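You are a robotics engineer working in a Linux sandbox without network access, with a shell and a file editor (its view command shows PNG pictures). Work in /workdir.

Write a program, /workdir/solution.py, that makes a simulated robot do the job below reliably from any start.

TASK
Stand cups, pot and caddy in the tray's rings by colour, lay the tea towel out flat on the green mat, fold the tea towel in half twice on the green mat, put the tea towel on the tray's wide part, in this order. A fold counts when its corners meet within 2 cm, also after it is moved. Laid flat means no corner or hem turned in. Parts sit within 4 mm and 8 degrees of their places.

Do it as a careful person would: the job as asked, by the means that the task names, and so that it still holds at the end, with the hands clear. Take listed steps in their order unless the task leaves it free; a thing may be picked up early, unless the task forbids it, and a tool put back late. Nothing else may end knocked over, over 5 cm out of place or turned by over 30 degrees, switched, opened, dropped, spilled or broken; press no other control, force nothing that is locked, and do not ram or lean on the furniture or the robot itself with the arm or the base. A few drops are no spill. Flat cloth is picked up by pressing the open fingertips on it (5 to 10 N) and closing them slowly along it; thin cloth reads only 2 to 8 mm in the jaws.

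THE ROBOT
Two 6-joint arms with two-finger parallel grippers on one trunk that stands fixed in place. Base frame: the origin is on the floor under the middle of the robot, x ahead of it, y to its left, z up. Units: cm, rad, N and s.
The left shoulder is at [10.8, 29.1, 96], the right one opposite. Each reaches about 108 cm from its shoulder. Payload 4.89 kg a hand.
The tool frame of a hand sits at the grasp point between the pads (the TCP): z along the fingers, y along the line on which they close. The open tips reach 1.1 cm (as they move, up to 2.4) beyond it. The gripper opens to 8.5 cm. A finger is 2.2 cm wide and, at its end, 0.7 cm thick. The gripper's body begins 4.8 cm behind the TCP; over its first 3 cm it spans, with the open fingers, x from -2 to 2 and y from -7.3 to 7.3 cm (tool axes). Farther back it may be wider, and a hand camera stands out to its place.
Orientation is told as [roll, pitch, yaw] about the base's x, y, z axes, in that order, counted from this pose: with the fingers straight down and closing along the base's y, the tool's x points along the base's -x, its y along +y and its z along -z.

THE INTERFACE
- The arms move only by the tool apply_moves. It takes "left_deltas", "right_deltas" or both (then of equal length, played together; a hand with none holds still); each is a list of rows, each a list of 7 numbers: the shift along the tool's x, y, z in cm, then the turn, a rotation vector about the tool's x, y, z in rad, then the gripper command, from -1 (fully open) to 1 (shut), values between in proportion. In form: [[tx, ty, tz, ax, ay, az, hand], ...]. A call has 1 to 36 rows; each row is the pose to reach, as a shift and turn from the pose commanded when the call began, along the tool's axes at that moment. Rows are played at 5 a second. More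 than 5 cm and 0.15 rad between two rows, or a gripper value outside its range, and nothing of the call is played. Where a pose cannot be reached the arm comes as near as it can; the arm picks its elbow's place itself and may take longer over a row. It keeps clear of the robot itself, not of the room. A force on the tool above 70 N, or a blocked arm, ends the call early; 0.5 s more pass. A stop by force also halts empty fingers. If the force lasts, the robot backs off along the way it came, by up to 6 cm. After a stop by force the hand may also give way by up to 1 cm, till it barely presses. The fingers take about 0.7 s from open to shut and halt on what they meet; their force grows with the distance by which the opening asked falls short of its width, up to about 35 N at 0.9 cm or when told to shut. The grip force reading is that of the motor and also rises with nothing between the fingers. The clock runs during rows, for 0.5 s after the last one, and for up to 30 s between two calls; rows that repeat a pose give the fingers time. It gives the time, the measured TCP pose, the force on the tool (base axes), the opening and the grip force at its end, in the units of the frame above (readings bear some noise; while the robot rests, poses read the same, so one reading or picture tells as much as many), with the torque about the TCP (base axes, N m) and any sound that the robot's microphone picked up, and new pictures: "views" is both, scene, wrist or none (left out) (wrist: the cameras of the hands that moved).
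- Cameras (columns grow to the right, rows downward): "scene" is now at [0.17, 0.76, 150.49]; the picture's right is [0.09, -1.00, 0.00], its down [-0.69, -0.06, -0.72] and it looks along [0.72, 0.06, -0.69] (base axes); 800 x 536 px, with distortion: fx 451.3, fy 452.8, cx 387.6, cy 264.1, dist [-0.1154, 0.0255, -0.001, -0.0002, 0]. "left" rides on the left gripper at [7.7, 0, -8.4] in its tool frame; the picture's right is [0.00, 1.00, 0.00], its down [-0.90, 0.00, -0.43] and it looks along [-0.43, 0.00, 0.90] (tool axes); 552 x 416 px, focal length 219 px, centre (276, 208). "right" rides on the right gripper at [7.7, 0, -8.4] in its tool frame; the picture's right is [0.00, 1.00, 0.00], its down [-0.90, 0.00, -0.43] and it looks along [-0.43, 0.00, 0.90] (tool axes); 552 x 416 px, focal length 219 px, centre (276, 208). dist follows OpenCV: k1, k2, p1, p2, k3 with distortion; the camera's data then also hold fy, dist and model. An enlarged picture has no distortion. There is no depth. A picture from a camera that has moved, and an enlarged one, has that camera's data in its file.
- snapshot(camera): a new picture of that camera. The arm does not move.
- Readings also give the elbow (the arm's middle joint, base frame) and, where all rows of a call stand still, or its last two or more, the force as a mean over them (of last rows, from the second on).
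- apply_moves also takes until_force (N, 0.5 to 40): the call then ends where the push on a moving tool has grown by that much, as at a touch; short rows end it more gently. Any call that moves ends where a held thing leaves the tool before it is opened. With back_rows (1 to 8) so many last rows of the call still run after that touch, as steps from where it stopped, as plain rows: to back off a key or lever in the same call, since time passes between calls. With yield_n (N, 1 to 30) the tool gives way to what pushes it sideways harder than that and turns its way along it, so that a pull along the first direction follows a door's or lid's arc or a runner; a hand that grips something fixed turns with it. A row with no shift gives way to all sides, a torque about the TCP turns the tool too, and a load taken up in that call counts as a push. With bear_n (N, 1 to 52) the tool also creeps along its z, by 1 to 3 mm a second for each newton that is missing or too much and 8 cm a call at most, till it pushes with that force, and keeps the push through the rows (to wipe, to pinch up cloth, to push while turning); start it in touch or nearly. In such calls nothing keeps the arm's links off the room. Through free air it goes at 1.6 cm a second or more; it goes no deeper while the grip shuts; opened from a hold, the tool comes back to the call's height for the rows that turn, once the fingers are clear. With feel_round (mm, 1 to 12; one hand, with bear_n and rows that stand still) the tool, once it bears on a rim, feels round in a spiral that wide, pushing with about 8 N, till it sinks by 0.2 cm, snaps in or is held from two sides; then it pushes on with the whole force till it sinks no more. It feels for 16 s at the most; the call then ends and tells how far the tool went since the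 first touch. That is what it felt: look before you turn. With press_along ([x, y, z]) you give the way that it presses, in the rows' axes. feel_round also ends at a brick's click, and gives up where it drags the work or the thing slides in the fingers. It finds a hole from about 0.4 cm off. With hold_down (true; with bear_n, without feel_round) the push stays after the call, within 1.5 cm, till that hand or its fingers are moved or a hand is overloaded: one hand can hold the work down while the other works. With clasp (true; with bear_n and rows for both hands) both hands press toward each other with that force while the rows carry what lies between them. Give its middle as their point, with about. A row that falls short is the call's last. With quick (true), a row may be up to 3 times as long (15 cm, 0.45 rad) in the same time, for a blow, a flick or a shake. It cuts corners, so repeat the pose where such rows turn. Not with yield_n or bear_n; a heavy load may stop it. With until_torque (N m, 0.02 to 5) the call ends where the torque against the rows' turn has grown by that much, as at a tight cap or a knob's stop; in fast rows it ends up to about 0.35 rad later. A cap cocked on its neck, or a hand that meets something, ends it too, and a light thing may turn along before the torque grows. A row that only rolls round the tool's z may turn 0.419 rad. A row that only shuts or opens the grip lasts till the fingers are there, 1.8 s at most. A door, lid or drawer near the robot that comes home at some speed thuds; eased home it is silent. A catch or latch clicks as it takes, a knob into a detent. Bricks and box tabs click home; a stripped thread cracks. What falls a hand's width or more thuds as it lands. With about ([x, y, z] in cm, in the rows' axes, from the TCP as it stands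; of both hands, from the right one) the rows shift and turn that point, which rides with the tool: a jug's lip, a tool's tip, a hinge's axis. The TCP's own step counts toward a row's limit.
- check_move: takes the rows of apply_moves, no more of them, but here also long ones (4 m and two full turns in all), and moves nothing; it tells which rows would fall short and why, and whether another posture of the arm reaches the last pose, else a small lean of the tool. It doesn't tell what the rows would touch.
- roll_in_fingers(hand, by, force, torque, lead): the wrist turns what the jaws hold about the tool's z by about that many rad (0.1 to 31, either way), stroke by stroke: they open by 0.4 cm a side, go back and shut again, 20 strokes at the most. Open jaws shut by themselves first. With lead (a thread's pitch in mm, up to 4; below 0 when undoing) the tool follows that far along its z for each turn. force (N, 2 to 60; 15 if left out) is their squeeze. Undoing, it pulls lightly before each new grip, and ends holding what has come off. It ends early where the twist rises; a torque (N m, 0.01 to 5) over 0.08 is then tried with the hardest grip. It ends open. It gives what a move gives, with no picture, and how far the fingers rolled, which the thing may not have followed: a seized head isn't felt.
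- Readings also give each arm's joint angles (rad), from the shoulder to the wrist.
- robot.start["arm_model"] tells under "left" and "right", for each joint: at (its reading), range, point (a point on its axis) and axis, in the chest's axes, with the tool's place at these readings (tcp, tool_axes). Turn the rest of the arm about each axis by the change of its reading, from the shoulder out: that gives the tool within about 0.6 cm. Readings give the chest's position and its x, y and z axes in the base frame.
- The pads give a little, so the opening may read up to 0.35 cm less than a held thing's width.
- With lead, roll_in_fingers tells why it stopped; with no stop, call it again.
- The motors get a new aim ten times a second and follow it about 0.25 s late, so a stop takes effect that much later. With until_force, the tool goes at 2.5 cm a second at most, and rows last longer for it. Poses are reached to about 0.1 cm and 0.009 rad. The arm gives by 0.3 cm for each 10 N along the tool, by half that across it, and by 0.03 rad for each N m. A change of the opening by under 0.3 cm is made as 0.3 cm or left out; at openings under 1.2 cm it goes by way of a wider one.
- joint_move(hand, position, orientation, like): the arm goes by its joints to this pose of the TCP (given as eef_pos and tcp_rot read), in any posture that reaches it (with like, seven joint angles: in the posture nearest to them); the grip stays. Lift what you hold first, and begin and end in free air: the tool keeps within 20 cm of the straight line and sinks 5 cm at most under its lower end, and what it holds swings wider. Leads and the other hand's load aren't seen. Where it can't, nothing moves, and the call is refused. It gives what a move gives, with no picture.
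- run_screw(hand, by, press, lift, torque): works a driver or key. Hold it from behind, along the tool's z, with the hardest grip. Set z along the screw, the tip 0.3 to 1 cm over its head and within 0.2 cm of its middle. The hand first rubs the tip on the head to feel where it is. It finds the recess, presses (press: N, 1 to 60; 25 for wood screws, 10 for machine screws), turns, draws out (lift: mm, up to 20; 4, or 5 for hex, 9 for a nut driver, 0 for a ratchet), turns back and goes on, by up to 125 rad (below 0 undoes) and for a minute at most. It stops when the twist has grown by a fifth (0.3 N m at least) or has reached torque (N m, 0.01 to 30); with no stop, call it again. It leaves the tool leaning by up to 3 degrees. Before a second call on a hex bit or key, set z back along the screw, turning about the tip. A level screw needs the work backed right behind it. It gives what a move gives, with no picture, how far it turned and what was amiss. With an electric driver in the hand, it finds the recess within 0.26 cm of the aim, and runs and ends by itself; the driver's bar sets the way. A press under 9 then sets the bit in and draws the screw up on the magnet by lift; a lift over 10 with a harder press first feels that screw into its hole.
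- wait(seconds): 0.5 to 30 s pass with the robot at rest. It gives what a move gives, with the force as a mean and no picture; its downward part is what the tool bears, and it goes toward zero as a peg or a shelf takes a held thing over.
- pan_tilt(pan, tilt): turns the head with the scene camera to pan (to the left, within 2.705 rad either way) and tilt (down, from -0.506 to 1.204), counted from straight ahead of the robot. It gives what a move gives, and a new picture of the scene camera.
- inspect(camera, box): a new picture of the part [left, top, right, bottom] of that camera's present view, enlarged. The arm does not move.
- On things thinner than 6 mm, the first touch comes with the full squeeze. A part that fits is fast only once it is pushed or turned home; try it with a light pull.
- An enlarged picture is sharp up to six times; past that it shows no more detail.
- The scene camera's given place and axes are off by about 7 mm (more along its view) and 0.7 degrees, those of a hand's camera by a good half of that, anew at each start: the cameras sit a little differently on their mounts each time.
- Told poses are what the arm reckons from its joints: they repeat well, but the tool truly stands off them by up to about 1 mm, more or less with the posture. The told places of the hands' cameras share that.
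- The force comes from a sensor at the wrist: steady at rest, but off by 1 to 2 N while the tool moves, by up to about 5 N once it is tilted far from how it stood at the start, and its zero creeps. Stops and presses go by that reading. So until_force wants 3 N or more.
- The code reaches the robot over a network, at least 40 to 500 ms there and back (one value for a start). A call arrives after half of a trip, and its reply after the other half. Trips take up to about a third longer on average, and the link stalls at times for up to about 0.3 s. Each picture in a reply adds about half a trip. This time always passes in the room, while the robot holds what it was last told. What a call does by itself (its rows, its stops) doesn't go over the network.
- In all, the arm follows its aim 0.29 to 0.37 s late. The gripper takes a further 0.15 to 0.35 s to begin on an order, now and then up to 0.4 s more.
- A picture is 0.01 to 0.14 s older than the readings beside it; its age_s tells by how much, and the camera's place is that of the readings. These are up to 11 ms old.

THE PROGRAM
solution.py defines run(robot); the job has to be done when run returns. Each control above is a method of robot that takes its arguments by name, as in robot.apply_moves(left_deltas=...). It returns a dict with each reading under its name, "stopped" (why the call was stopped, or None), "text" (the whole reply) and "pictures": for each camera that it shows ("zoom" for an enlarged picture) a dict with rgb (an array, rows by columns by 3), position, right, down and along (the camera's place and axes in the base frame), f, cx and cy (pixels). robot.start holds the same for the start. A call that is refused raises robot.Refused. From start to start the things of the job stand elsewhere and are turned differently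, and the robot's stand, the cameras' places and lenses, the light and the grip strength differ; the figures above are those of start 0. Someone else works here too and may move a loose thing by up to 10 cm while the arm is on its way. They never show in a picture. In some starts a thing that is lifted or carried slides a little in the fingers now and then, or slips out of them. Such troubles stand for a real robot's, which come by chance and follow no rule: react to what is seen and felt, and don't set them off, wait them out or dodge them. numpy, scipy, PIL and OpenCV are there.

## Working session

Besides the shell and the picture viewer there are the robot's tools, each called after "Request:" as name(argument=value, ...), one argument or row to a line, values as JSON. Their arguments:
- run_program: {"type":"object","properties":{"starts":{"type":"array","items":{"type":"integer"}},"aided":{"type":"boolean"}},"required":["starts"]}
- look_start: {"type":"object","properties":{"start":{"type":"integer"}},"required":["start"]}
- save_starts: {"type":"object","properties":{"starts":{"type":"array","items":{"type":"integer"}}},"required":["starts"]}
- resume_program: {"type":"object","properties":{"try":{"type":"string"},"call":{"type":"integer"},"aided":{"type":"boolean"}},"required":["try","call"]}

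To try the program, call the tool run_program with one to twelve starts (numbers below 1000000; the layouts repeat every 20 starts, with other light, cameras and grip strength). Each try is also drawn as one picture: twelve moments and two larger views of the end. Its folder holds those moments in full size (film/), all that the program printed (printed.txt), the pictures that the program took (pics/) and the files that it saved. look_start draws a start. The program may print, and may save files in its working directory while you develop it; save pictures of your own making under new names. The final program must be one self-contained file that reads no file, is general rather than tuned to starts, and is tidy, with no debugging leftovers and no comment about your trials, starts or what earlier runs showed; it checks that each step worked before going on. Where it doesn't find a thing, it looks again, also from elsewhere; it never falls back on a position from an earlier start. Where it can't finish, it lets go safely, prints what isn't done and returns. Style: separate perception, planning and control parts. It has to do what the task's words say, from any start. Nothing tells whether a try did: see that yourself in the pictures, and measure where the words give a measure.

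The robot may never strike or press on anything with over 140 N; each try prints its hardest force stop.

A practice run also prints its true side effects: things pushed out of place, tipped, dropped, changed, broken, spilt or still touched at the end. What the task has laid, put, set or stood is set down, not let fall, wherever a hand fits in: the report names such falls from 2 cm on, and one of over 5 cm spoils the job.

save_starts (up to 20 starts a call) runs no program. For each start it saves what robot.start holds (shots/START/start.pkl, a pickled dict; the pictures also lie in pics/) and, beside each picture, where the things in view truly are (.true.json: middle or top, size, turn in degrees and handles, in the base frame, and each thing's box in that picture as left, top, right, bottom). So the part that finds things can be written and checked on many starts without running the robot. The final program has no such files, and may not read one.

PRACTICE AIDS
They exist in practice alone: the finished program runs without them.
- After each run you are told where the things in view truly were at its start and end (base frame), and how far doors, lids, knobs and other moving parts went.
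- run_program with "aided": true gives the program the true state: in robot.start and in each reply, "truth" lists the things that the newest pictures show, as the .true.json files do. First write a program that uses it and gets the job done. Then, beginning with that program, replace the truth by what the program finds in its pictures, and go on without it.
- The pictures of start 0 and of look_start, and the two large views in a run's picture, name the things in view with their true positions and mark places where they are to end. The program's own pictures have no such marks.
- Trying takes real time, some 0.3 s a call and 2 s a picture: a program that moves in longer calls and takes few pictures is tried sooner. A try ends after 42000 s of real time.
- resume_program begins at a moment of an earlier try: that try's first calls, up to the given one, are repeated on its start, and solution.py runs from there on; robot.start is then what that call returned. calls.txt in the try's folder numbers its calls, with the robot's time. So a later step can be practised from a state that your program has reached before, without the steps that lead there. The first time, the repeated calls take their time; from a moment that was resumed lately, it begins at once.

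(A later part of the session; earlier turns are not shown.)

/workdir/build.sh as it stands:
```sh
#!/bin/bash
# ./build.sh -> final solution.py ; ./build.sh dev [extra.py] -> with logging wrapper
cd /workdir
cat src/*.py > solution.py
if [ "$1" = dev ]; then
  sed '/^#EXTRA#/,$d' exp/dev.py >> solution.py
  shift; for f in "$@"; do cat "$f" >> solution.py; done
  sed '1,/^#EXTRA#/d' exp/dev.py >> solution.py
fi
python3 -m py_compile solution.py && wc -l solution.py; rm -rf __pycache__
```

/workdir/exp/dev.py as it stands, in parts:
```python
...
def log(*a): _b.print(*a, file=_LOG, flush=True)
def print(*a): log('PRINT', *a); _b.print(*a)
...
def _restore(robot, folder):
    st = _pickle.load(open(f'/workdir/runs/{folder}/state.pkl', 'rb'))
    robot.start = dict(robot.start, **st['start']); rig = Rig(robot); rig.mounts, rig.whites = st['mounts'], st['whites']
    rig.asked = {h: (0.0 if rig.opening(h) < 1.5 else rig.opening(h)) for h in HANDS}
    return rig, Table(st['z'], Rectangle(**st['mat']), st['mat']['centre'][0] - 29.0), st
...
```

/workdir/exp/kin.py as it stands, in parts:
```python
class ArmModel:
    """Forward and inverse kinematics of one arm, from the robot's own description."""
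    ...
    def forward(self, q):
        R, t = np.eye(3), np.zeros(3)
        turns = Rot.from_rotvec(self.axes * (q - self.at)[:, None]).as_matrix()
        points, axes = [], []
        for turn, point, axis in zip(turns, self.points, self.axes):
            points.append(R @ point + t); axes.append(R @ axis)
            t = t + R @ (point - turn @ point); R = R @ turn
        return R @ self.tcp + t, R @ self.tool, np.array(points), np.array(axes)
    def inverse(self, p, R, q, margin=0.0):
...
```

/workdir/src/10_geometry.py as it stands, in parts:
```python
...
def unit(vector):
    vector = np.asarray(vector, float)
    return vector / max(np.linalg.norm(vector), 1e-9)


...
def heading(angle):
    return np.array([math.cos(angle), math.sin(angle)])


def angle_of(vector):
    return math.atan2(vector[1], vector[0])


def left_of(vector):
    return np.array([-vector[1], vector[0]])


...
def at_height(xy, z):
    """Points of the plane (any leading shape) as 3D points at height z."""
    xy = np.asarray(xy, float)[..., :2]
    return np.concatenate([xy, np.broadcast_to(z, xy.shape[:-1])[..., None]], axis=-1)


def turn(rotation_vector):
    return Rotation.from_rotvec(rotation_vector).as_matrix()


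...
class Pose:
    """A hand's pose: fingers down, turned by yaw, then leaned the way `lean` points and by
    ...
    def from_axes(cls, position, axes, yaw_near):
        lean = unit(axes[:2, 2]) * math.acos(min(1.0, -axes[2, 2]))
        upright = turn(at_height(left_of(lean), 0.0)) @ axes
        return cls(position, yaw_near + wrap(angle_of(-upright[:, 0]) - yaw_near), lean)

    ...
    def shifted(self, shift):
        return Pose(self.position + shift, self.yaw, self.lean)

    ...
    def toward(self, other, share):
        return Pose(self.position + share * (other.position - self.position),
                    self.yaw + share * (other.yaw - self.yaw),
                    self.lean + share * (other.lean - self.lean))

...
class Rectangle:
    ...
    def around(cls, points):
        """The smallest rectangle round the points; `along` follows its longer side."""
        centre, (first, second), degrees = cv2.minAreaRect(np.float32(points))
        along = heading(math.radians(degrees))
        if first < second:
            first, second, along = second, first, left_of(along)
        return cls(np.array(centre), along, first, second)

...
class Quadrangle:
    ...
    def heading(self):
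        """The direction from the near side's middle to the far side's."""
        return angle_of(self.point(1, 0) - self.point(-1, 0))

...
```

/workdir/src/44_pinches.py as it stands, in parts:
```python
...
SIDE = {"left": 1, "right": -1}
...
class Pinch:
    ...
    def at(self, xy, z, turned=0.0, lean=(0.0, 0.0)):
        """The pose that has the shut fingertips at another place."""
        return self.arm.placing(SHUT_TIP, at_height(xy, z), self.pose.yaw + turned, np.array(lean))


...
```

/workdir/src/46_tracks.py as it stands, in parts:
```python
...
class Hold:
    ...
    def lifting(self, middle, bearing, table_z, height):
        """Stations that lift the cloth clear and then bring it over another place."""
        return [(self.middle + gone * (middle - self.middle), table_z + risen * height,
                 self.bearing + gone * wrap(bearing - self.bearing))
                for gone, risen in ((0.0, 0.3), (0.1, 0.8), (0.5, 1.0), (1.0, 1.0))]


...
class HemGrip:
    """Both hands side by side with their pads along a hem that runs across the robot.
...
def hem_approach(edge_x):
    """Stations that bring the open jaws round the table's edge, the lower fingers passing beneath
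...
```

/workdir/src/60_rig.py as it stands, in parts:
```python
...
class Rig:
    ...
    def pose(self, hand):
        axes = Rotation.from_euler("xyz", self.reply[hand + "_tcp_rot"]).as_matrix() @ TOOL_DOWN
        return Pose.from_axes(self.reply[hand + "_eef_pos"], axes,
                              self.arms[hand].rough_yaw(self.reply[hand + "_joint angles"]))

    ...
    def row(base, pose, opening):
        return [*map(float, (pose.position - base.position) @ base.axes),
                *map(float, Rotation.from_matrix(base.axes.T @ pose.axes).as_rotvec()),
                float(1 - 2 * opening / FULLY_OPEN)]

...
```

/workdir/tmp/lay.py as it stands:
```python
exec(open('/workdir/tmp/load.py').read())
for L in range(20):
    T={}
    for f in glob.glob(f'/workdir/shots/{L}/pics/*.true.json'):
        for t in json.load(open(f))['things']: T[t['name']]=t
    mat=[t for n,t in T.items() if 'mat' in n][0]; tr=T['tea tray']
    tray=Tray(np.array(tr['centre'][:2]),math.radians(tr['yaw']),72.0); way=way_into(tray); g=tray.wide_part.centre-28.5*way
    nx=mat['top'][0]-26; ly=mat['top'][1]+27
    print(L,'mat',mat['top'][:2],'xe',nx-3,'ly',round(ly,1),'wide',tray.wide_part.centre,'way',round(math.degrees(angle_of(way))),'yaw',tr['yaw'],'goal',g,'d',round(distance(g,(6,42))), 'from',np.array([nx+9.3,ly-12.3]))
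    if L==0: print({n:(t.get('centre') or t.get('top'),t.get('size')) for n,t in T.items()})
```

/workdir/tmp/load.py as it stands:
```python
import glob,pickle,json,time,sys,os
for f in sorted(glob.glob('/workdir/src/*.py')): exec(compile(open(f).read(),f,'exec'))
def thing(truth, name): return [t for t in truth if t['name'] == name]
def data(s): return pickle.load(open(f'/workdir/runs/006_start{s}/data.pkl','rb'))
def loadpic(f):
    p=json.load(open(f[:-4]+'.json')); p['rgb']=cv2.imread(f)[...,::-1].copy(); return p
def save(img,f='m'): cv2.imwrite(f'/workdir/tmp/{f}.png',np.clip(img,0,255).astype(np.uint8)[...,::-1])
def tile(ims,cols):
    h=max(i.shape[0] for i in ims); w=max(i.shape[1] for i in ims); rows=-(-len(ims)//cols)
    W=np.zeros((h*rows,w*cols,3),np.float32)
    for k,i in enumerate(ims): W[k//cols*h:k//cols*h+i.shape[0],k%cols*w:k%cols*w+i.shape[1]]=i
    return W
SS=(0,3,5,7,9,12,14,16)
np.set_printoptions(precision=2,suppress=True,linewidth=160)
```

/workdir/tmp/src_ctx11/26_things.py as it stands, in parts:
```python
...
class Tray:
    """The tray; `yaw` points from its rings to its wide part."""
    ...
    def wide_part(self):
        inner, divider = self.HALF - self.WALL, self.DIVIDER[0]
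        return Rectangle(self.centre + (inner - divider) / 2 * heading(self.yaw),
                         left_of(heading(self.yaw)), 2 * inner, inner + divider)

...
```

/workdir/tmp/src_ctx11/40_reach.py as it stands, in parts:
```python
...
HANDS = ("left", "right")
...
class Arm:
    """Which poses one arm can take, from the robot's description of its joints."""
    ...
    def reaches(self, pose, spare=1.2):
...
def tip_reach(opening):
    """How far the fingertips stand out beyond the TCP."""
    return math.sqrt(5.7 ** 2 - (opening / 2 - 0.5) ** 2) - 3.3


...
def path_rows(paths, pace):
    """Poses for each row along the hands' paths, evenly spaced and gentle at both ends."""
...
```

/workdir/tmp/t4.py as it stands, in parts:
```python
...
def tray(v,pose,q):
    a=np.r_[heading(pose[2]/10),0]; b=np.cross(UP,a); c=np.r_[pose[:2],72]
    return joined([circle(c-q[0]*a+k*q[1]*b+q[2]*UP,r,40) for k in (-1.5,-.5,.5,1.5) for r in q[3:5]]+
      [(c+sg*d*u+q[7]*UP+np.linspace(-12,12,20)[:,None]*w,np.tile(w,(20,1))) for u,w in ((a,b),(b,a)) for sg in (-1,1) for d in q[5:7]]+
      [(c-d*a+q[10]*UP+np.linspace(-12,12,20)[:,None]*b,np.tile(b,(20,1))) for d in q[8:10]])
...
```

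```bash
cd /workdir; cat exp/kin.py; python3 - <<'E'
import pickle,numpy as np
st=pickle.load(open('/workdir/shots/0/start.pkl','rb'))
np.set_printoptions(precision=2,suppress=True)
for h in ('left','right'):
    m=st['arm_model'][h]
    for k in m: print(h,k,np.array(m[k]).tolist())
E
cat exp/zl.py | head -60; python3 tmp/lay.py | cut -c1-150
```

```text
class ArmModel:
    """Forward and inverse kinematics of one arm, from the robot's own description."""
    def __init__(self, model, chest_pos, chest_axes):
        self.used = [i for i, a in enumerate(model['axis']) if np.linalg.norm(a) > 0.5]
        C = np.array(chest_axes, float).T
        self.at = np.array(model['at'], float)[self.used]
        self.range = np.array(model['range'], float)[self.used]
        self.points = np.array(model['point'], float)[self.used] @ C.T + chest_pos
        axes = np.array(model['axis'], float)[self.used] @ C.T
        self.axes = axes / np.linalg.norm(axes, axis=1, keepdims=True)
        self.tcp = C @ np.array(model['tcp'], float) + chest_pos
        self.tool = Rot.from_matrix(C @ np.array(model['tool_axes'], float).T).as_matrix()
    def forward(self, q):
        R, t = np.eye(3), np.zeros(3)
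        turns = Rot.from_rotvec(self.axes * (q - self.at)[:, None]).as_matrix()
        points, axes = [], []
        for turn, point, axis in zip(turns, self.points, self.axes):
            points.append(R @ point + t); axes.append(R @ axis)
            t = t + R @ (point - turn @ point); R = R @ turn
        return R @ self.tcp + t, R @ self.tool, np.array(points), np.array(axes)
    def inverse(self, p, R, q, margin=0.0):
        q = np.array(q, float)
        lo, hi = self.range[:, 0] + 0.02, self.range[:, 1] - 0.02
        lo[2] += margin
        for _ in range(60):
            p1, R1, points, axes = self.forward(q)
            e = np.r_[p - p1, 30 * Rot.from_matrix(R @ R1.T).as_rotvec()]
            if np.linalg.norm(e) < 0.03: return q
            J = np.r_[np.cross(axes, p1 - points).T, 30 * axes.T]
            dq = J.T @ np.linalg.solve(J @ J.T + 2.0 * np.eye(6), e)
            q = np.clip(q + dq * min(1, 0.4 / np.abs(dq).max()), lo, hi)
        return None
def leaning(yaw, lean_dir, lean):
    """tool straight down turned by yaw, then fingers leaned toward the horizontal direction lean_dir"""
    ax = np.array([math.sin(lean_dir), -math.cos(lean_dir), 0])
    return Rot.from_rotvec(ax * lean).as_matrix() @ rpy(0, 0, yaw)
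left at [-0.3557, 0.18186, 0.0, 1.6441, 1.82457, 1.56992, -0.35465]
left range [[-2.96706, 2.96706], [-1.65806, 1.95477], [0.0, 0.0], [0.03491, 2.86234], [-1.15192, 4.76475], [-2.96706, 2.96706], [-3.05433, 3.05433]]
left point [[6.0, 42.0, 0.0], [10.81, 29.06, 0.0], [10.81, 29.06, 0.0], [13.45, 44.02, 41.8], [49.0, 57.23, 31.9], [53.43, 45.32, 31.9], [62.79, 48.79, 21.89]]
left axis [[0.0, 0.0, -1.0], [-0.3482, 0.9374, 0.0], [0.0, 0.0, 0.0], [-0.3482, 0.9374, 0.0], [0.3482, -0.9374, 0.0], [0.9374, 0.3482, -0.0014], [0.001, 0.0013, 1.0]]
left slides [False, False, False, False, False, False, False]
left tcp [62.78, 48.77, 7.69]
left tool_axes [[-1.0, -0.001, 0.001], [-0.001, 1.0, -0.0013], [-0.001, -0.0013, -1.0]]
right at [0.318, 0.18448, 0.0, 1.6366, 1.8216, 1.57045, 0.31887]
right range [[-2.96706, 2.96706], [-1.65806, 1.95477], [0.0, 0.0], [0.03491, 2.86234], [-1.15192, 4.76475], [-2.96706, 2.96706], [-3.05433, 3.05433]]
right point [[6.0, -42.0, 0.0], [1.69, -28.89, 0.0], [1.69, -28.89, 0.0], [13.19, -38.9, 41.78], [49.26, -27.03, 32.07], [45.29, -14.96, 32.07], [54.79, -11.83, 22.07]]
right axis [[0.0, 0.0, 1.0], [-0.3126, 0.9499, 0.0], [0.0, 0.0, 0.0], [-0.3126, 0.9499, 0.0], [0.3126, -0.9499, 0.0], [-0.9499, -0.3126, -0.0004], [0.0003, 0.0005, -1.0]]
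right slides [False, False, False, False, False, False, False]
right tcp [54.8, -11.82, 7.87]
right tool_axes [[-1.0, 0.001, -0.0003], [0.001, 1.0, 0.0005], [0.0003, 0.0005, -1.0]]
# helpers for face-grip experiments
def tc3(): return np.array(TRUTH['tea towel']['own_corners'])
def snap(rig, tag, lo=None, hi=None, cam='scene'):
    c = tc3() if 'tea towel' in TRUTH else np.array([[60, -28, 72.0]])
    pts = np.array([lo, hi, (lo[0], hi[1], lo[2]), (hi[0], lo[1], hi[2])], float) if lo is not None else None
    rig.picture(cam, pts); log('SNAP', tag, tc3().tolist(), [rig.opening(h) for h in HANDS], [np.round(rig.tip(h), 1).tolist() for h in HANDS])
def level(hand, tip, opening, psi, theta=math.pi / 2):
    a = -SIDE[hand] * psi
    return Pose.placing(tip_reach(opening) * UP, np.array(tip, float), a - SIDE[hand] * math.pi / 2, theta * heading(a))
def chk(rig, paths):
    d = {h + '_deltas': [rig.row(rig.pose(h), p, 8.0) for p in ps] for h, ps in paths.items()}
    try: return rig.robot.r.check_move(**d)['text'][:400].replace('\n', ' / ')
    except rig.robot.Refused as e: return 'REFUSED ' + str(e)[:200]
def slide_half(rig, table, half, shift, inset, opening=8.0, press=5.0, pace=1.0):
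    poses = {}
    for hand in HANDS:
        near, far = half.point(-1, SIDE[hand]), half.point(1, SIDE[hand]); way = unit(far - near)
        spot = near + (inset + opening / 2) * way - SIDE[hand] * 1.8 * left_of(way)
        poses[hand] = plan_pinch(rig.arms[hand], spot, -SIDE[hand] * left_of(way), table.z + 0.2, opening)[0].pose
    rig.preset(HANDS, opening); set_fingertips_down(rig, poses, table.clear_z)
    rows = path_rows({h: [p.shifted(0.4 * UP), p.shifted(at_height(shift, 0.4))] for h, p in poses.items()}, pace)
    rig.play({h: [rig.pose(h)] * 4 + ps for h, ps in rows.items()}, bear_n=press)
    rig.rise(HANDS, table.clear_z)
_rise = Rig.rise
def rise(self, hands, z, pace=STEADY):
    for _ in range(3):
        try: return _rise(self, hands, z, pace)
        except Trouble as t:
            if 'held thing' not in str(t): raise
Rig.rise = rise
def jaw_pose(hand, lower_tip, opening, azimuth, theta):
    """pose with the lower (or, past vertical, the far) finger's inner tip edge at a place"""
    return Pose.placing(np.array([0.0, SIDE[hand] * LOW * opening / 2, tip_reach(opening)]), np.array(lower_tip, float), azimuth - SIDE[hand] * math.pi / 2, theta * heading(azimuth))
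LOW = 1
if jaw_pose('left', (0, 0, 0), 8, 0, 1.5).position[2] < 0: LOW = -1
def play_jaws(rig, rows):
    """rows: {hand: [(pose, opening)]}"""
    d = {h + '_deltas': [rig.row(rig.pose(h), p, o) for p, o in r] for h, r in rows.items()}
    rig.reply = rig.call('apply_moves', **d)
    for h, r in rows.items(): rig.asked[h] = r[-1][1]
def hem_pose(hand, place, az, pitch, opening=0.0, finger=0):
    """finger: -1 lower/far, +1 upper/near, 0 middle"""
    axes = turn([0, pitch, 0]) @ Pose(np.zeros(3), az - SIDE[hand] * math.pi / 2, math.pi / 2 * heading(az)).axes
    lean = unit(axes[:2, 2]) * math.acos(min(1.0, -axes[2, 2])); upright = turn(at_height(left_of(lean), 0.0)) @ axes
    near = -SIDE[hand] * math.pi / 2
    return Pose.placing(np.array([0.0, -finger * SIDE[hand] * LOW * opening / 2, tip_reach(opening)]), np.array(place, float), near + wrap(angle_of(-upright[:, 0]) - near), lean)
0 mat [89.0, -15.2] xe 60.0 ly 11.8 wide [95.   33.89] way 0 yaw -90.0 goal [66.5  33.89] d 61 from [72.3 -0.5]
{'tea tray': ([95.0, 37.6, 73.0], [28.4, 28.4, 2.0]), 'small tea cup': ([94.4, 15.8, 74.6], [5.6, 5.5, 5.2]), 'sugar pot': ([66.0, 18.6, 74.8], [5.4, 
1 mat [79.0, -15.2] xe 50.0 ly 11.8 wide [92.81 35.34] way 89 yaw -1.0 goal [92.32  6.84] d 93 from [62.3 -0.5]
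2 mat [84.0, -15.2] xe 55.0 ly 11.8 wide [98.31 36.64] way 89 yaw -1.0 goal [97.82  8.14] d 98 from [67.3 -0.5]
3 mat [79.0, -15.2] xe 50.0 ly 11.8 wide [90.37 40.81] way 2 yaw 92.0 goal [61.89 39.82] d 56 from [62.3 -0.5]
4 mat [89.0, -15.2] xe 60.0 ly 11.8 wide [96.82 39.57] way 9 yaw 99.0 goal [68.67 35.11] d 63 from [72.3 -0.5]
5 mat [84.0, -20.2] xe 55.0 ly 6.8 wide [96.79 31.85] way 97 yaw 7.0 goal [100.26   3.57] d 102 from [67.3 -5.5]
6 mat [84.0, -20.2] xe 55.0 ly 6.8 wide [96.11 31.16] way 91 yaw 1.0 goal [96.61  2.67] d 99 from [67.3 -5.5]
7 mat [84.0, -20.2] xe 55.0 ly 6.8 wide [98.81 31.09] way 93 yaw 3.0 goal [100.3    2.63] d 102 from [67.3 -5.5]
8 mat [84.0, -15.2] xe 55.0 ly 11.8 wide [98.71 36.37] way 88 yaw -2.0 goal [97.72  7.89] d 98 from [67.3 -0.5]
9 mat [84.0, -10.2] xe 55.0 ly 16.8 wide [97.71 41.29] way 93 yaw 3.0 goal [99.2  12.83] d 98 from [67.3  4.5]
10 mat [84.0, -10.2] xe 55.0 ly 16.8 wide [94.61 41.04] way 89 yaw -1.0 goal [94.12 12.54] d 93 from [67.3  4.5]
11 mat [79.0, -15.2] xe 50.0 ly 11.8 wide [95.71 37.56] way 94 yaw 4.0 goal [97.69  9.13] d 97 from [62.3 -0.5]
12 mat [84.0, -15.2] xe 55.0 ly 11.8 wide [88.41 34.71] way 96 yaw -174.0 goal [91.38  6.37] d 93 from [67.3 -0.5]
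13 mat [84.0, -15.2] xe 55.0 ly 11.8 wide [95.91 35.11] way 87 yaw -3.0 goal [94.42  6.64] d 95 from [67.3 -0.5]
14 mat [84.0, -20.2] xe 55.0 ly 6.8 wide [93.72 33.38] way 98 yaw -172.0 goal [97.69  5.16] d 99 from [67.3 -5.5]
15 mat [84.0, -25.2] xe 55.0 ly 1.8 wide [95.31 26.59] way 93 yaw 3.0 goal [96.8  -1.87] d 101 from [ 67.3 -10.5]
16 mat [79.0, -15.2] xe 50.0 ly 11.8 wide [92.85 39.76] way -10 yaw 80.0 goal [64.78 44.71] d 59 from [62.3 -0.5]
17 mat [84.0, -25.2] xe 55.0 ly 1.8 wide [95.67 20.69] way -2 yaw -92.0 goal [67.19 21.68] d 64 from [ 67.3 -10.5]
18 mat [84.0, -20.2] xe 55.0 ly 6.8 wide [99.11 30.66] way 91 yaw 1.0 goal [99.61  2.17] d 102 from [67.3 -5.5]
19 mat [79.0, -15.2] xe 50.0 ly 11.8 wide [91.61 36.56] way 94 yaw 4.0 goal [93.59  8.13] d 94 from [62.3 -0.5]
```

```bash
cd /workdir; cat > tmp/kin2.py <<'E'
exec(open('/workdir/tmp/load.py').read())
Rot=Rotation
exec(open('/workdir/exp/kin.py').read().split('def leaning')[0])
st=pickle.load(open('/workdir/shots/0/start.pkl','rb'))
AM={h:ArmModel(st['arm_model'][h],np.array(st['chest position']),st['chest axes']) for h in HANDS}
for m in AM.values(): m.true_range=m.range.copy(); m.range=m.range.copy(); m.range[3,0]=-3
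ARMS={h:Arm(st,h) for h in HANDS}
def follow(h,poses):
    m=AM[h]; q=m.at.copy(); cur=Pose(m.tcp); out=[]
    for p in poses:
        for s in np.linspace(0,1,6)[1:]:
            pp=cur.toward(p,s); q2=m.inverse(pp.position,pp.axes,q)
            if q2 is None: return out+[None]
            q=q2
        cur=p; out.append(q)
    return out
def seg_d(a0,a1,b0,b1):
    A=np.linspace(a0,a1,9); B=np.linspace(b0,b1,9); return np.linalg.norm(A[:,None]-B,axis=2).min()
def parts(h,q):
    tcp,R,P,A=AM[h].forward(q)
    w1=P[4]; ax=A[3]; w2=tcp-24.2*R[:,2]
    inn=unit(P[4]-P[3])
    return dict(w1=(w1,w1),w2=(w2,w2),hand=(w2,tcp-8*R[:,2]),link=(w1,w2),w1cap=(w1,w1+4*unit(np.dot(P[4]-P[3],ax)*ax)))
def gaps(ql,qr):
    L,R=parts('left',ql),parts('right',qr)
    return {k:round(seg_d(*L[k],*R[k]),1) for k in L}
E
cat > tmp/t_k.py <<'E'
exec(open('/workdir/tmp/kin2.py').read())
def case(xe,ys,splay,dp=0.0,show=False):
    g=HemGrip(ARMS,ys,72.03); around,lifting,shutting=hem_approach(xe)
    sts=[around[1],around[2],around[3],lifting[0],lifting[-1],shutting[-1],(xe-7.2,3.0,0.75,0)]
    Q={}
    sw=g.swing
    for h in HANDS:
        g.swing=sw-SIDE[h]*splay
        Q[h]=follow(h,[g.pose(h,s[0],s[1],s[2]+dp*(s[2]<0.5),s[3]) for s in sts])
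    if show:
        for i,s in enumerate(sts): print(np.round(s,2),np.round([Q[h][i][3] for h in HANDS],2),gaps(Q['left'][i],Q['right'][i]))
    return np.round([min(q[3] for q in Q[h])+1.152 for h in HANDS],2), min(min(gaps(a,b).values()) for a,b in zip(Q['left'],Q['right']))
print('032'); case(55,(-2.6,-19.7),0,show=True)
print('031'); case(55,(-4.6,-21.7),0,show=True)
for xe,ly in ((50,11.8),(55,11.8),(60,11.8),(55,6.8),(55,16.8),(55,1.8)):
    print(xe,ly,[ (sp,)+case(xe,(ly-4.3,ly-21.4),sp) for sp in (0,0.06,0.12)])
E
python3 tmp/t_k.py
```

```text
032
[47.   5.   1.3  8.5] [2.93 2.84] {'w1': np.float64(25.4), 'w2': np.float64(17.1), 'hand': np.float64(16.7), 'link': np.float64(17.1), 'w1cap': np.float64(18.2)}
[49.  -2.   0.8  8.5] [3.75 3.85] {'w1': np.float64(24.9), 'w2': np.float64(17.1), 'hand': np.float64(16.7), 'link': np.float64(17.1), 'w1cap': np.float64(18.0)}
[53.2  -7.3   0.25  8.5 ] [4.44 4.67] {'w1': np.float64(20.3), 'w2': np.float64(17.1), 'hand': np.float64(16.7), 'link': np.float64(17.1), 'w1cap': np.float64(13.8)}
[57.1  -7.4   0.25  8.5 ] [4.39 4.6 ] {'w1': np.float64(20.0), 'w2': np.float64(17.1), 'hand': np.float64(16.7), 'link': np.float64(17.1), 'w1cap': np.float64(13.2)}
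[53.   -1.5   0.25  8.5 ] [4.41 4.63] {'w1': np.float64(20.4), 'w2': np.float64(17.1), 'hand': np.float64(16.7), 'link': np.float64(17.1), 'w1cap': np.float64(13.8)}
[51.8   0.5   0.35  0.  ] [4.35 4.57] {'w1': np.float64(22.0), 'w2': np.float64(17.1), 'hand': np.float64(16.7), 'link': np.float64(17.1), 'w1cap': np.float64(15.6)}
[47.8   3.    0.75  0.  ] [3.82 3.93] {'w1': np.float64(25.7), 'w2': np.float64(17.1), 'hand': np.float64(16.7), 'link': np.float64(17.1), 'w1cap': np.float64(19.3)}
031
[47.   5.   1.3  8.5] [2.94 2.85] {'w1': np.float64(25.3), 'w2': np.float64(17.1), 'hand': np.float64(16.5), 'link': np.float64(17.1), 'w1cap': np.float64(18.1)}
[49.  -2.   0.8  8.5] [3.74 3.87] {'w1': np.float64(24.7), 'w2': np.float64(17.1), 'hand': np.float64(16.5), 'link': np.float64(17.1), 'w1cap': np.float64(17.8)}
[53.2  -7.3   0.25  8.5 ] [4.42 4.69] {'w1': np.float64(20.2), 'w2': np.float64(17.1), 'hand': np.float64(16.5), 'link': np.float64(17.1), 'w1cap': np.float64(13.6)}
[57.1  -7.4   0.25  8.5 ] [4.37 4.62] {'w1': np.float64(19.9), 'w2': np.float64(17.1), 'hand': np.float64(16.6), 'link': np.float64(17.1), 'w1cap': np.float64(13.1)}
[53.   -1.5   0.25  8.5 ] [4.38 4.65] {'w1': np.float64(20.3), 'w2': np.float64(17.1), 'hand': np.float64(16.6), 'link': np.float64(17.1), 'w1cap': np.float64(13.7)}
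[51.8   0.5   0.35  0.  ] [4.33 4.59] {'w1': np.float64(21.9), 'w2': np.float64(17.1), 'hand': np.float64(16.6), 'link': np.float64(17.1), 'w1cap': np.float64(15.4)}
[47.8   3.    0.75  0.  ] [3.82 3.95] {'w1': np.float64(25.6), 'w2': np.float64(17.1), 'hand': np.float64(16.5), 'link': np.float64(17.1), 'w1cap': np.float64(19.1)}
50 11.8 [(0, array([4.06, 4.04]), np.float64(14.3)), (0.06, array([4.11, 4.1 ]), np.float64(16.8)), (0.12, array([4.16, 4.15]), np.float64(19.3))]
55 11.8 [(0, array([4.01, 4.  ]), np.float64(13.5)), (0.06, array([4.06, 4.05]), np.float64(16.0)), (0.12, array([4.11, 4.09]), np.float64(18.6))]
60 11.8 [(0, array([3.96, 3.95]), np.float64(12.8)), (0.06, array([4.  , 3.99]), np.float64(15.5)), (0.12, array([4.05, 4.03]), np.float64(18.1))]
55 6.8 [(0, array([4.04, 3.99]), np.float64(13.4)), (0.06, array([4.09, 4.03]), np.float64(16.0)), (0.12, array([4.14, 4.07]), np.float64(18.5))]
55 16.8 [(0, array([3.99, 4.03]), np.float64(13.4)), (0.06, array([4.04, 4.08]), np.float64(16.0)), (0.12, array([4.08, 4.13]), np.float64(18.6))]Traceback (most recent call last):
  File "/workdir/tmp/t_k.py", line 16, in <module>
    print(xe,ly,[ (sp,)+case(xe,(ly-4.3,ly-21.4),sp) for sp in (0,0.06,0.12)])
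                        ~~~~^^^^^^^^^^^^^^^^^^^^^^^^
  File "/workdir/tmp/t_k.py", line 12, in case
    return np.round([min(q[3] for q in Q[h])+1.152 for h in HANDS],2), min(min(gaps(a,b).values()) for a,b in zip(Q['left'],Q['right']))
                     ~~~^^^^^^^^^^^^^^^^^^^^
  File "/workdir/tmp/t_k.py", line 12, in <genexpr>
    return np.round([min(q[3] for q in Q[h])+1.152 for h in HANDS],2), min(min(gaps(a,b).values()) for a,b in zip(Q['left'],Q['right']))
                         ~^^^
TypeError: 'NoneType' object is not subscriptable
```

```bash
cd /workdir; cat > tmp/t_k2.py <<'E'
exec(open('/workdir/tmp/kin2.py').read())
def face_pose(side, tip, way, swing, pitch, opening):
    yaw = way + swing - side*math.pi/2
    level = Pose(np.zeros(3), yaw, math.pi/2*heading(way+swing))
    axes = turn(pitch*at_height(left_of(heading(way)),0.0)) @ level.axes
    return Pose.from_axes(np.array(tip)-axes@(0,-side*opening/2,tip_reach(opening)),axes,yaw)
A=ARMS['left']
for L in range(20):
    T={t['name']:t for f in glob.glob(f'/workdir/shots/{L}/pics/*scene*.true.json') for t in json.load(open(f))['things']}
    tr=T['tea tray']; tray=Tray(np.array(tr['centre'][:2]),math.radians(tr['yaw']),72.0)
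    c=tray.wide_part.centre; out=[]
    for sg in (1,-1):
        w=tray.wide_part.along*sg
        if w[0]<-0.5: continue
        r=[]
        for pitch in (0.85,1.2):
          for sw in sorted(np.arange(-1,1.01,0.05),key=abs):
            ps=[face_pose(-1,at_height(c-8.5*w,73.6),angle_of(w),sw,pitch,0), face_pose(-1,at_height(c-8.5*w,73.6),angle_of(w),sw,pitch,3)]
            if all(A.reaches(p) for p in ps): r.append(round(sw,2)); break
          else: r.append(None)
        hang=next((round(p,2) for p in np.arange(1.57,0,-.05) if A.reaches(face_pose(-1,at_height(c+19*w,95),angle_of(w),r[0] or 0,p,0))),None)
        out.append((round(math.degrees(angle_of(w))),r,hang))
    print(L,c,*out)
print('edge: q4 margin')
for xe in (50,55,60):
  for y in (-5,5,15,25,35):
    o=[]
    for sw in (-0.4,-0.2,0,0.2,0.4,0.6):
        Q=follow('left',[face_pose(-1,(xe+x,y,72+h),0,sw,p,8.5) for x,h,p in ((-8,5,1.3),(-6,-2,.8),(-1.8,-7.3,.25),(2.1,-7.4,.25),(-3.2,0.5,.25))])
        o.append(None if Q[-1] is None else (round(4.765-max(q[3] for q in Q),2), round(max(abs(q[5]) for q in Q),1)))
    print(xe,y,*[f'{a[0]:.2f}/{a[1]:.1f}' if a else None for a in o])
E
python3 tmp/t_k2.py | sed 's/np.float64//g'
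```

```text
0 [95.   33.89] (0, [(0.0), (0.0)], (0.62))
1 [92.81 35.34] (89, [(-1.0), None], (1.57)) (-91, [(0.0), (0.0)], (1.17))
2 [98.31 36.64] (89, [(-0.95), None], (1.57)) (-91, [(0.15), (0.1)], (1.02))
3 [90.37 40.81] (2, [(0.0), (0.0)], (0.92))
4 [96.82 39.57] (9, [(0.0), (0.0)], (0.37))
5 [96.79 31.85] (97, [None, None], None) (-83, [(0.0), (0.0)], (0.52))
6 [96.11 31.16] (91, [None, None], None) (-89, [(0.0), (0.0)], (0.52))
7 [98.81 31.09] (93, [None, None], None) (-87, [(0.1), (0.05)], (0.57))
8 [98.71 36.37] (88, [(-0.9), None], (1.57)) (-92, [(0.2), (0.15)], (1.17))
9 [97.71 41.29] (93, [(-1.0), None], (1.57)) (-87, [(0.1), (0.05)], (0.87))
10 [94.61 41.04] (89, [(-0.85), None], (1.57)) (-91, [(0.1), (0.0)], (1.52))
11 [95.71 37.56] (94, [None, None], None) (-86, [(0.0), (0.0)], (0.67))
12 [88.41 34.71] (-84, [(0.0), (0.0)], (1.47)) (96, [None, None], None)
13 [95.91 35.11] (87, [(-0.9), None], (1.57)) (-93, [(0.1), (0.05)], (1.17))
14 [93.72 33.38] (-82, [(0.0), (0.0)], (0.92)) (98, [None, None], None)
15 [95.31 26.59] (93, [None, None], None) (-87, [(0.0), (0.0)], (0.62))
16 [92.85 39.76] (-10, [(0.0), (0.0)], (0.82))
17 [95.67 20.69] (-2, [(0.0), (0.0)], None)
18 [99.11 30.66] (91, [None, None], None) (-89, [(0.1), (0.1)], (0.47))
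19 [91.61 36.56] (94, [None, None], (1.57)) (-86, [(0.0), (0.0)], (1.22))
edge: q4 margin
50 -5 0.20/2.1 0.35/2.2 0.54/2.3 0.80/2.4 1.18/2.6 None
50 5 None 0.07/2.0 0.25/2.1 0.47/2.3 0.78/2.5 1.34/2.9
50 15 None None None 0.15/2.1 0.40/2.2 0.76/2.5
50 25 None None None None 0.04/2.0 0.30/2.2
50 35 None None None None None None
55 -5 0.27/2.1 0.39/2.1 0.57/2.2 0.80/2.3 1.13/2.5 1.79/3.0
55 5 0.04/1.9 0.15/2.0 0.30/2.1 0.50/2.2 0.77/2.4 1.20/2.6
55 15 None None 0.04/1.9 0.21/2.0 0.43/2.2 0.74/2.4
55 25 None None None None 0.12/1.9 0.34/2.1
55 35 None None None None None 0.04/1.8
60 -5 0.35/2.0 0.46/2.1 0.61/2.2 0.82/2.3 1.12/2.5 1.64/2.7
60 5 0.15/1.9 0.23/1.9 0.37/2.0 0.54/2.1 0.78/2.3 1.15/2.5
60 15 None 0.03/1.8 0.14/1.9 0.28/2.0 0.47/2.1 0.74/2.3
60 25 None None None 0.06/1.8 0.21/1.9 0.41/2.0
60 35 None None None None None 0.15/1.8
```

```bash
cd /workdir; cat > exp/z5.py <<'E'
import re
def run(robot):
    rig, table, st = _restore(robot, '026_start37')
    def chk(paths):
        d = {h + '_deltas': [rig.row(rig.pose(h), p, 8.5) for p in ps] for h, ps in paths.items()}
        try: return rig.robot.r.check_move(**d)['text']
        except rig.robot.Refused as e: return 'REFUSED ' + str(e)[:200]
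    first = True
    for xe, ly in ((50, 11.8), (55, 11.8), (60, 11.8), (55, 6.8), (55, 16.8), (55, 1.8)):
        around, lifting, shutting = hem_approach(xe)
        for dp in (0.0, 0.08):
            for mid in (0.06, 0.0, -0.06):
                for splay in (0.0, 0.04, 0.08, 0.12):
                    g = HemGrip(rig.arms, (ly - 4.4, ly - 21.3), table.z); sw = g.swing
                    sts = [(xe + 5, 25, 1.57, 8.5), *around, *lifting, shutting[4], shutting[-1], (xe - 7.2, 3.0, 0.75, 0.0)]
                    paths = {}
                    for h in HANDS:
                        g.swing = sw + mid - SIDE[h] * splay
                        paths[h] = [g.pose(h, s[0], s[1], s[2] + dp * (s[2] < 0.5), s[3]) for s in sts]
                    t = chk(paths)
                    if first: log(t); first = False
                    log(xe, ly, 'dp', dp, 'mid', mid, 'splay', splay, '|', t.replace('\n', ' / ')[:700])
E
./build.sh dev exp/z5.py
```

```text
2656 solution.py
```

Request:
resume_program(
  try="027_start37",
  call=137,
  aided=true,
)

```text
start 37: the program ran to its end; ended at 395 s after 144 calls; force stops 0; side effects: none; picture: runs/033_start37/film.png
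truly, at the start (base frame, cm): tea tray middle [95.8, 24.4, 73.0], turned -92.0 degrees; small tea cup middle [70.5, 5.3, 74.6], turned -90.0 degrees; small tea cup middle [90.5, 3.4, 74.6], turned -65.0 degrees; sugar pot middle [62.7, 5.6, 74.8], turned -92.0 degrees; tea caddy middle [81.2, 3.5, 74.8], turned 44.0 degrees; tea towel middle [63.9, 26.6, 74.1], its own corners [[61.7, 40.2, 72.1], [57.3, 31.6, 72.1], [70.2, 13.3, 72.2], [72.6, 16.9, 72.1]], 24% lying open; green mat top [84.0, -25.2, 72.0], turned -90.0 degrees; tray's wide part top [95.7, 20.7, 72.6], turned -92.0 degrees
truly, at the end (base frame, cm): tea tray middle [95.8, 24.4, 73.0], turned -92.0 degrees; small tea cup middle [92.7, 34.6, 75.2], turned -90.0 degrees; small tea cup middle [85.9, 34.8, 75.2], turned -65.0 degrees; sugar pot middle [99.5, 34.5, 75.4], turned -93.0 degrees; tea caddy middle [106.4, 34.2, 75.4], turned 35.0 degrees; tea towel middle [75.2, -17.6, 72.2], its own corners [[60.7, -28.0, 72.2], [89.6, -28.1, 72.3], [90.2, -27.9, 72.3], [60.4, -27.6, 72.1]], 52% lying open; green mat top [84.0, -25.2, 72.0], turned -90.0 degrees; tray's wide part top [95.7, 20.7, 72.6], turned -92.0 degrees
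```

```bash
cd /workdir; head -12 runs/033_start37/log.txt | cut -c1-900; python3 - <<'E'
import re
rows=[l for l in open('/workdir/runs/033_start37/log.txt') if ' dp ' in l]
from collections import defaultdict
T=defaultdict(list)
for l in rows:
    a,t=l.split('|',1); w=a.split()
    s=''
    if 'other arm' in t: s+='A'
    if 'joint' in t or 'end of' in t or 'range' in t: s+='J'
    if not s and 'short' in t and 'no row' not in t.lower(): s='?'
    m=re.findall(r'by ([\d.]+) cm',t)
    T[(w[3],w[5],w[7])].append((s or '.')+(max(m,key=float) if m else ''))
for k,v in T.items(): print(k,*[f'{x:7s}' for x in v])
E
```

```text
WALL 21:05:11
left hand would fall short: row 5 (row 5: the arm would meet the other arm; short by 3.4 cm and 0.401 rad; another posture of the arm reaches the last pose)
right hand would fall short: row 5 (row 5: the arm would meet the other arm; short by 2.6 cm and 0.314 rad; another posture of the arm reaches the last pose)
50 11.8 dp 0.0 mid 0.06 splay 0.0 | left hand would fall short: row 5 (row 5: the arm would meet the other arm; short by 3.4 cm and 0.401 rad; another posture of the arm reaches the last pose) / right hand would fall short: row 5 (row 5: the arm would meet the other arm; short by 2.6 cm and 0.314 rad; another posture of the arm reaches the last pose)
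50 11.8 dp 0.0 mid 0.06 splay 0.04 | left hand would fall short: row 5 (row 5: the arm would meet the other arm; short by 2.7 cm and 0.297 rad; another posture of the arm reaches the last pose) / right hand would fall short: row 5 (row 5: the arm would meet the other arm; short by 2.6 cm and 0.314 rad; another posture of the arm reaches the last pose)
50 11.8 dp 0.0 mid 0.06 splay 0.08 | left hand would fall short: row 5, 6, 7, 8 (row 5: the arm would meet the other arm; short by 3.0 cm and 0.332 rad; another posture of the arm reaches the last pose) / right hand would fall short: row 7, 8 (row 7: the arm would meet the other arm; short by 0.9 cm and 0.0 rad; no clear posture reaches the last pose from here; it does with the tool turned by [-0.175, 0.0, -0.192] rad about the base axes)
50 11.8 dp 0.0 mid 0.06 splay 0.12 | left hand would fall short: row 5 (row 5: the arm would meet the other arm; short by 2.6 cm and 0.297 rad; another posture of the arm reaches the last pose) / right hand would fall short: row 5 (row 5: the arm would meet the other arm; short by 2.4 cm and 0.297 rad; no clear posture reaches the last pose from here; it does with the tool turned by [-0.175, 0.0, -0.192] rad about the base axes)
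50 11.8 dp 0.0 mid 0.0 splay 0.0 | every row is in reach
50 11.8 dp 0.0 mid 0.0 splay 0.04 | left hand would fall short: row 5 (row 5: the arm would meet the other arm; short by 3.5 cm and 0.401 rad; another posture of the arm reaches the last pose) / right hand would fall short: row 5 (row 5: the arm would meet the other arm; short by 2.6 cm and 0.314 rad; another posture of the arm reaches the last pose)
50 11.8 dp 0.0 mid 0.0 splay 0.08 | left hand would fall short: row 5 (row 5: the arm would meet the other arm; short by 2.7 cm and 0.297 rad; another posture of the arm reaches the last pose) / right hand would fall short: row 5 (row 5: the arm would meet the other arm; short by 2.6 cm and 0.314 rad; another posture of the arm reaches the last pose)
50 11.8 dp 0.0 mid 0.0 splay 0.12 | left hand would fall short: row 5 (row 5: the arm would meet the other arm; short by 3.0 cm and 0.332 rad; no clear posture reaches the last pose from here; it does with the tool turned by [0.035, 0.262, -0.017] rad about the base axes) / right hand would fall short: row 5 (row 5: the arm would meet the other arm; short by 2.6 cm and 0.314 rad; another posture of the arm reaches the last pose)
50 11.8 dp 0.0 mid -0.06 splay 0.0 | every row is in reach
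('0.0', '0.06', '0.0') A3.4    A2.4    A1.6    A1.6    ?1.9    .      
('0.0', '0.06', '0.04') A2.7    A1.6    .       A0.9    A1.7    ?1.9   
('0.0', '0.06', '0.08') A3.0    A1.5    .       .       A1.8    ?1.9   
('0.0', '0.06', '0.12') A2.6    A0.9    .       .       A0.6    J0.4   
('0.0', '0.0', '0.0') .       .       A0.6    A1.6    A2.5    A1.5   
('0.0', '0.0', '0.04') A3.5    A1.7    .       A1.8    A1.6    .      
('0.0', '0.0', '0.08') A2.7    A1.8    .       A1.7    A1.6    ?1.9   
('0.0', '0.0', '0.12') A3.0    A0.6    .       A0.6    A1.0    ?1.9   
('0.0', '-0.06', '0.0') .       .       A1.0    .       A1.6    A1.6   
('0.0', '-0.06', '0.04') A3.4    A1.7    .       A1.6    A1.7    A1.4   
('0.0', '-0.06', '0.08') A2.6    A1.8    .       A1.6    A1.0    A1.0   
('0.0', '-0.06', '0.12') A2.9    A0.6    .       A1.1    .       .      
('0.08', '0.06', '0.0') .       .       .       A0.9    A2.2    .      
('0.08', '0.06', '0.04') A3.0    A2.0    .       .       A1.8    .      
('0.08', '0.06', '0.08') A2.1    A0.7    .       .       A1.2    .      
('0.08', '0.06', '0.12') A3.6    .       .       .       .       .      
('0.08', '0.0', '0.0') A3.4    A2.2    .       A2.1    .       .      
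('0.08', '0.0', '0.04') .       A1.9    .       A1.1    A1.7    .      
('0.08', '0.0', '0.08') A3.1    A1.2    .       .       A1.0    .      
('0.08', '0.0', '0.12') A2.0    .       .       .       .       .      
('0.08', '-0.06', '0.0') A3.3    A2.2    .       .       A1.9    A1.0   
('0.08', '-0.06', '0.04') A3.2    A1.9    .       A1.6    A1.2    .      
('0.08', '-0.06', '0.08') A3.1    A1.3    .       A0.9    .       .      
('0.08', '-0.06', '0.12') A3.0    .       .       .       .       .      
```

```bash
cd /workdir; cat > exp/z5.py <<'E'
import re
def run(robot):
    rig, table, st = _restore(robot, '026_start37')
    def chk(paths):
        d = {h + '_deltas': [rig.row(rig.pose(h), p, 8.5) for p in ps] for h, ps in paths.items()}
        try: return rig.robot.r.check_move(**d)['text']
        except rig.robot.Refused as e: return 'REFUSED ' + str(e)[:200]
    for xe in (50, 55, 60):
      for ym in (4, -1, -6, -12, -18, -24):
        around, lifting, shutting = hem_approach(xe)
        for dp in (0.0, 0.1):
            for mid in (0.0, -0.1):
                for splay in (0.0, 0.07, 0.14):
                    g = HemGrip(rig.arms, (ym + 8.5, ym - 8.5), table.z); sw = g.swing
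                    sts = [*around, lifting[0], lifting[-1], shutting[-1], (xe - 7.2, 3.0, 0.75, 0.0)]
                    paths = {}
                    for h in HANDS:
                        g.swing = sw + mid - SIDE[h] * splay
                        paths[h] = [g.pose(h, s[0], s[1], s[2] + dp * (s[2] < 0.5), s[3]) for s in sts]
                    rows = path_rows(paths, 2.2)
                    rows = {h: [paths[h][0].shifted((10, 8 * SIDE[h], 12)), paths[h][0], *rows[h]][:36] for h in HANDS}
                    t = chk(rows)
                    log(xe, ym, 'dp', dp, 'mid', mid, 'splay', splay, len(rows['left']), '|', t.replace('\n', ' / ')[:700])
E
./build.sh dev exp/z5.py
```

```text
2657 solution.py
```

Request:
resume_program(
  try="027_start37",
  call=137,
  aided=true,
)

```text
start 37: the program ran to its end; ended at 420 s after 216 calls; force stops 0; side effects: none; picture: runs/034_start37/film.png
truly, at the start (base frame, cm): tea tray middle [95.8, 24.4, 73.0], turned -92.0 degrees; small tea cup middle [70.5, 5.3, 74.6], turned -90.0 degrees; small tea cup middle [90.5, 3.4, 74.6], turned -65.0 degrees; sugar pot middle [62.7, 5.6, 74.8], turned -92.0 degrees; tea caddy middle [81.2, 3.5, 74.8], turned 44.0 degrees; tea towel middle [63.9, 26.6, 74.1], its own corners [[61.7, 40.2, 72.1], [57.3, 31.6, 72.1], [70.2, 13.3, 72.2], [72.6, 16.9, 72.1]], 24% lying open; green mat top [84.0, -25.2, 72.0], turned -90.0 degrees; tray's wide part top [95.7, 20.7, 72.6], turned -92.0 degrees
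truly, at the end (base frame, cm): tea tray middle [95.8, 24.4, 73.0], turned -92.0 degrees; small tea cup middle [92.7, 34.6, 75.2], turned -90.0 degrees; small tea cup middle [85.9, 34.8, 75.2], turned -65.0 degrees; sugar pot middle [99.5, 34.5, 75.4], turned -93.0 degrees; tea caddy middle [106.4, 34.2, 75.4], turned 35.0 degrees; tea towel middle [75.2, -17.6, 72.2], its own corners [[60.7, -28.0, 72.2], [89.6, -28.1, 72.3], [90.2, -27.9, 72.3], [60.4, -27.6, 72.1]], 52% lying open; green mat top [84.0, -25.2, 72.0], turned -90.0 degrees; tray's wide part top [95.7, 20.7, 72.6], turned -92.0 degrees
```

```bash
cd /workdir; cat > tmp/t_chk.py <<'E'
import re,sys
rows=[l for l in open(f'/workdir/runs/{sys.argv[1]}/log.txt') if ' dp ' in l]
from collections import defaultdict
T=defaultdict(list); H=[]
for l in rows:
    a,t=l.split('|',1); w=a.split()
    if (w[0],w[1]) not in H: H.append((w[0],w[1]))
    s=''
    if 'other arm' in t: s+='A'
    if 'joint' in t: s+='J'
    if not s and 'short' in t: s='?'
    m=re.findall(r'by ([\d.]+) cm',t)
    T[(w[3],w[5],w[7])].append((s or '.')+(max(m,key=float) if m else ''))
print(' '*17,*[f'{a+"/"+b:6s}' for a,b in H])
for k,v in T.items(): print(f"{' '.join(k):17s}",*[f'{x:6s}' for x in v])
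print(set(re.sub(r'[\d.-]+','',x) for l in rows for x in re.findall(r'\(row \d+: ([^;]*)',l)))
E
python3 tmp/t_chk.py 034_start37; grep "^50 -1 " runs/034_start37/log.txt | cut -c1-420
```

```text
                  50/4   50/-1  50/-6  50/-12 50/-18 50/-24 55/4   55/-1  55/-6  55/-12 55/-18 55/-24 60/4   60/-1  60/-6  60/-12 60/-18 60/-24
0.0 0.0 0.0       A1.7   A1.2   A1.8   A1.5   J0.5   J1.1   A0.6   .      A0.6   .      .      J0.3   A0.8   A1.0   .      .      .      .     
0.0 0.0 0.07      A1.6   A0.7   A1.0   ?1.3   ?1.3   J0.9   A0.6   A0.9   A1.9   ?0.7   .      J0.8   .      .      .      .      .      .     
0.0 0.0 0.14      .      A0.6   A0.6   ?0.4   ?0.5   J0.4   A1.0   A1.1   .      ?0.9   J0.7   J0.3   .      .      .      .      .      .     
0.0 -0.1 0.0      A1.6   A1.7   A1.7   A1.8   A1.8   J0.3   A1.1   A0.6   A0.6   A1.6   .      .      .      A0.7   A0.7   .      .      .     
0.0 -0.1 0.07     A0.6   A1.7   A1.7   A1.8   ?0.4   J0.9   .      A1.8   A0.8   A1.9   .      .      .      .      .      .      .      .     
0.0 -0.1 0.14     AJ0.9  AJ1.3  A1.7   ?1.5   ?1.0   J0.5   .      .      A1.0   .      .      J0.5   .      .      .      .      .      .     
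0.1 0.0 0.0       .      .      A0.7   A1.1   ?1.8   J0.5   A0.8   .      A0.8   .      .      .      .      .      .      .      .      .     
0.1 0.0 0.07      A0.8   A0.7   A1.1   ?1.5   ?1.9   J1.1   A0.7   A1.7   .      .      .      .      .      .      .      .      .      .     
0.1 0.0 0.14      A1.1   A0.9   A1.5   ?0.9   ?0.6   J0.6   .      .      .      .      .      J0.4   .      .      .      .      .      .     
0.1 -0.1 0.0      A1.1   A0.7   .      A0.8   ?1.5   ?1.7   A1.0   A0.5   .      A1.1   .      .      .      .      .      .      .      .     
0.1 -0.1 0.07     A1.5   A1.3   A0.7   A0.8   ?1.6   ?0.6   .      A0.6   A0.9   .      .      .      .      .      .      .      .      .     
0.1 -0.1 0.14     ?1.8   A1.1   A0.7   A0.9   ?1.9   J0.8   .      .      .      .      .      .      .      .      .      .      .      .     
{"the arm would meet the robot's body", 'joint  at its end ( is at the shoulder)', 'the arm would meet the other arm'}
50 -1 dp 0.0 mid 0.0 splay 0.0 27 | left hand would fall short: row 13, 14 (row 13: the arm would meet the other arm; short by 1.2 cm and 0.122 rad; another posture of the arm reaches the last pose) / right hand would fall short: row 13, 14 (row 13: the arm would meet the other arm; short by 0.5 cm and 0.052 rad; another posture of the arm reaches the last pose)
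50 -1 dp 0.0 mid 0.0 splay 0.07 29 | left hand would fall short: row 14 (row 14: the arm would meet the other arm; short by 0.7 cm and 0.07 rad; another posture of the arm reaches the last pose) / right hand would fall short: row 14 (row 14: the arm would meet the other arm; short by 0.6 cm and 0.07 rad; another posture of the arm reaches the last pose)
50 -1 dp 0.0 mid 0.0 splay 0.14 29 | left hand would fall short: row 14, 15 (row 14: the arm would meet the other arm; short by 0.6 cm and 0.07 rad; no clear posture reaches the last pose from here; it does with the tool turned by [0.035, 0.262, -0.035] rad about the base axes) / right hand would fall short: row 14, 15 (row 14: the arm would meet the other arm; short by 0.5 cm and 0.052 rad; no clear posture reaches 
50 -1 dp 0.0 mid -0.1 splay 0.0 29 | left hand would fall short: row 19, 20 (row 19: the arm would meet the other arm; short by 1.7 cm and 0.0 rad; another posture of the arm reaches the last pose) / right hand would fall short: row 13, 14, 15, 16, 17, 18, 19 (row 13: the arm would meet the robot's body; short by 0.6 cm and 0.07 rad; another posture of the arm reaches the last pose)
50 -1 dp 0.0 mid -0.1 splay 0.07 29 | left hand would fall short: row 19, 20 (row 19: the arm would meet the other arm; short by 1.7 cm and 0.0 rad; no clear posture reaches the last pose from here; it does with the tool turned by [0.035, 0.262, -0.035] rad about the base axes) / right hand would fall short: row 13, 14, 15, 16, 17, 18, 19 (row 13: the arm would meet the robot's body; short by 0.4 cm and 0.035 rad; an
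50 -1 dp 0.0 mid -0.1 splay 0.14 29 | left hand would fall short: row 16, 19, 20 (row 16: joint 4 at its end (1 is at the shoulder); short by 0.4 cm and 0.052 rad; no clear posture reaches the last pose from here; it does with the tool turned by [0.052, 0.244, -0.052] rad about the base axes) / right hand would fall short: row 15, 16, 17, 18, 19 (row 15: the arm would meet the other arm; short by 1.3 cm and 0.14 rad;
50 -1 dp 0.1 mid 0.0 splay 0.0 27 | every row is in reach
50 -1 dp 0.1 mid 0.0 splay 0.07 27 | left hand would fall short: row 13, 14 (row 13: the arm would meet the other arm; short by 0.3 cm and 0.035 rad; another posture of the arm reaches the last pose) / right hand would fall short: row 14 (row 14: the arm would meet the other arm; short by 0.7 cm and 0.07 rad; another posture of the arm reaches the last pose)
50 -1 dp 0.1 mid 0.0 splay 0.14 27 | left hand would fall short: row 14, 15, 22, 23 (row 14: the arm would meet the other arm; short by 0.9 cm and 0.07 rad; no clear posture reaches the last pose from here; it does with the tool turned by [0.035, 0.262, -0.035] rad about the base axes) / right hand would fall short: row 14, 15, 18, 19, 20, 21, 22 (row 14: the arm would meet the other arm; short by 0.6 cm and 0.052 ra
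50 -1 dp 0.1 mid -0.1 splay 0.0 27 | left hand would fall short: row 18, 19 (row 18: the arm would meet the other arm; short by 0.7 cm and 0.0 rad; another posture of the arm reaches the last pose) / right hand would fall short: row 13, 14, 15, 16, 17, 18 (row 13: the arm would meet the other arm; short by 0.6 cm and 0.052 rad; another posture of the arm reaches the last pose)
50 -1 dp 0.1 mid -0.1 splay 0.07 27 | left hand would fall short: row 18, 19 (row 18: the arm would meet the other arm; short by 0.9 cm and 0.0 rad; no clear posture reaches the last pose from here; it does with the tool turned by [0.035, 0.262, -0.035] rad about the base axes) / right hand would fall short: row 14, 15, 16, 17, 18 (row 14: the arm would meet the other arm; short by 1.3 cm and 0.105 rad; another postu
50 -1 dp 0.1 mid -0.1 splay 0.14 27 | left hand would fall short: row 20, 21, 22, 23, 24, 25, 26, 27 (row 20: the arm would meet the other arm; short by 1.1 cm and 0.0 rad; no clear posture reaches the last pose from here; it does with the tool turned by [0.052, 0.244, -0.052] rad about the base axes) / right hand would fall short: row 14, 15, 16, 23, 24 (row 14: the arm would meet the other arm; short by 0.4 cm and 
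```

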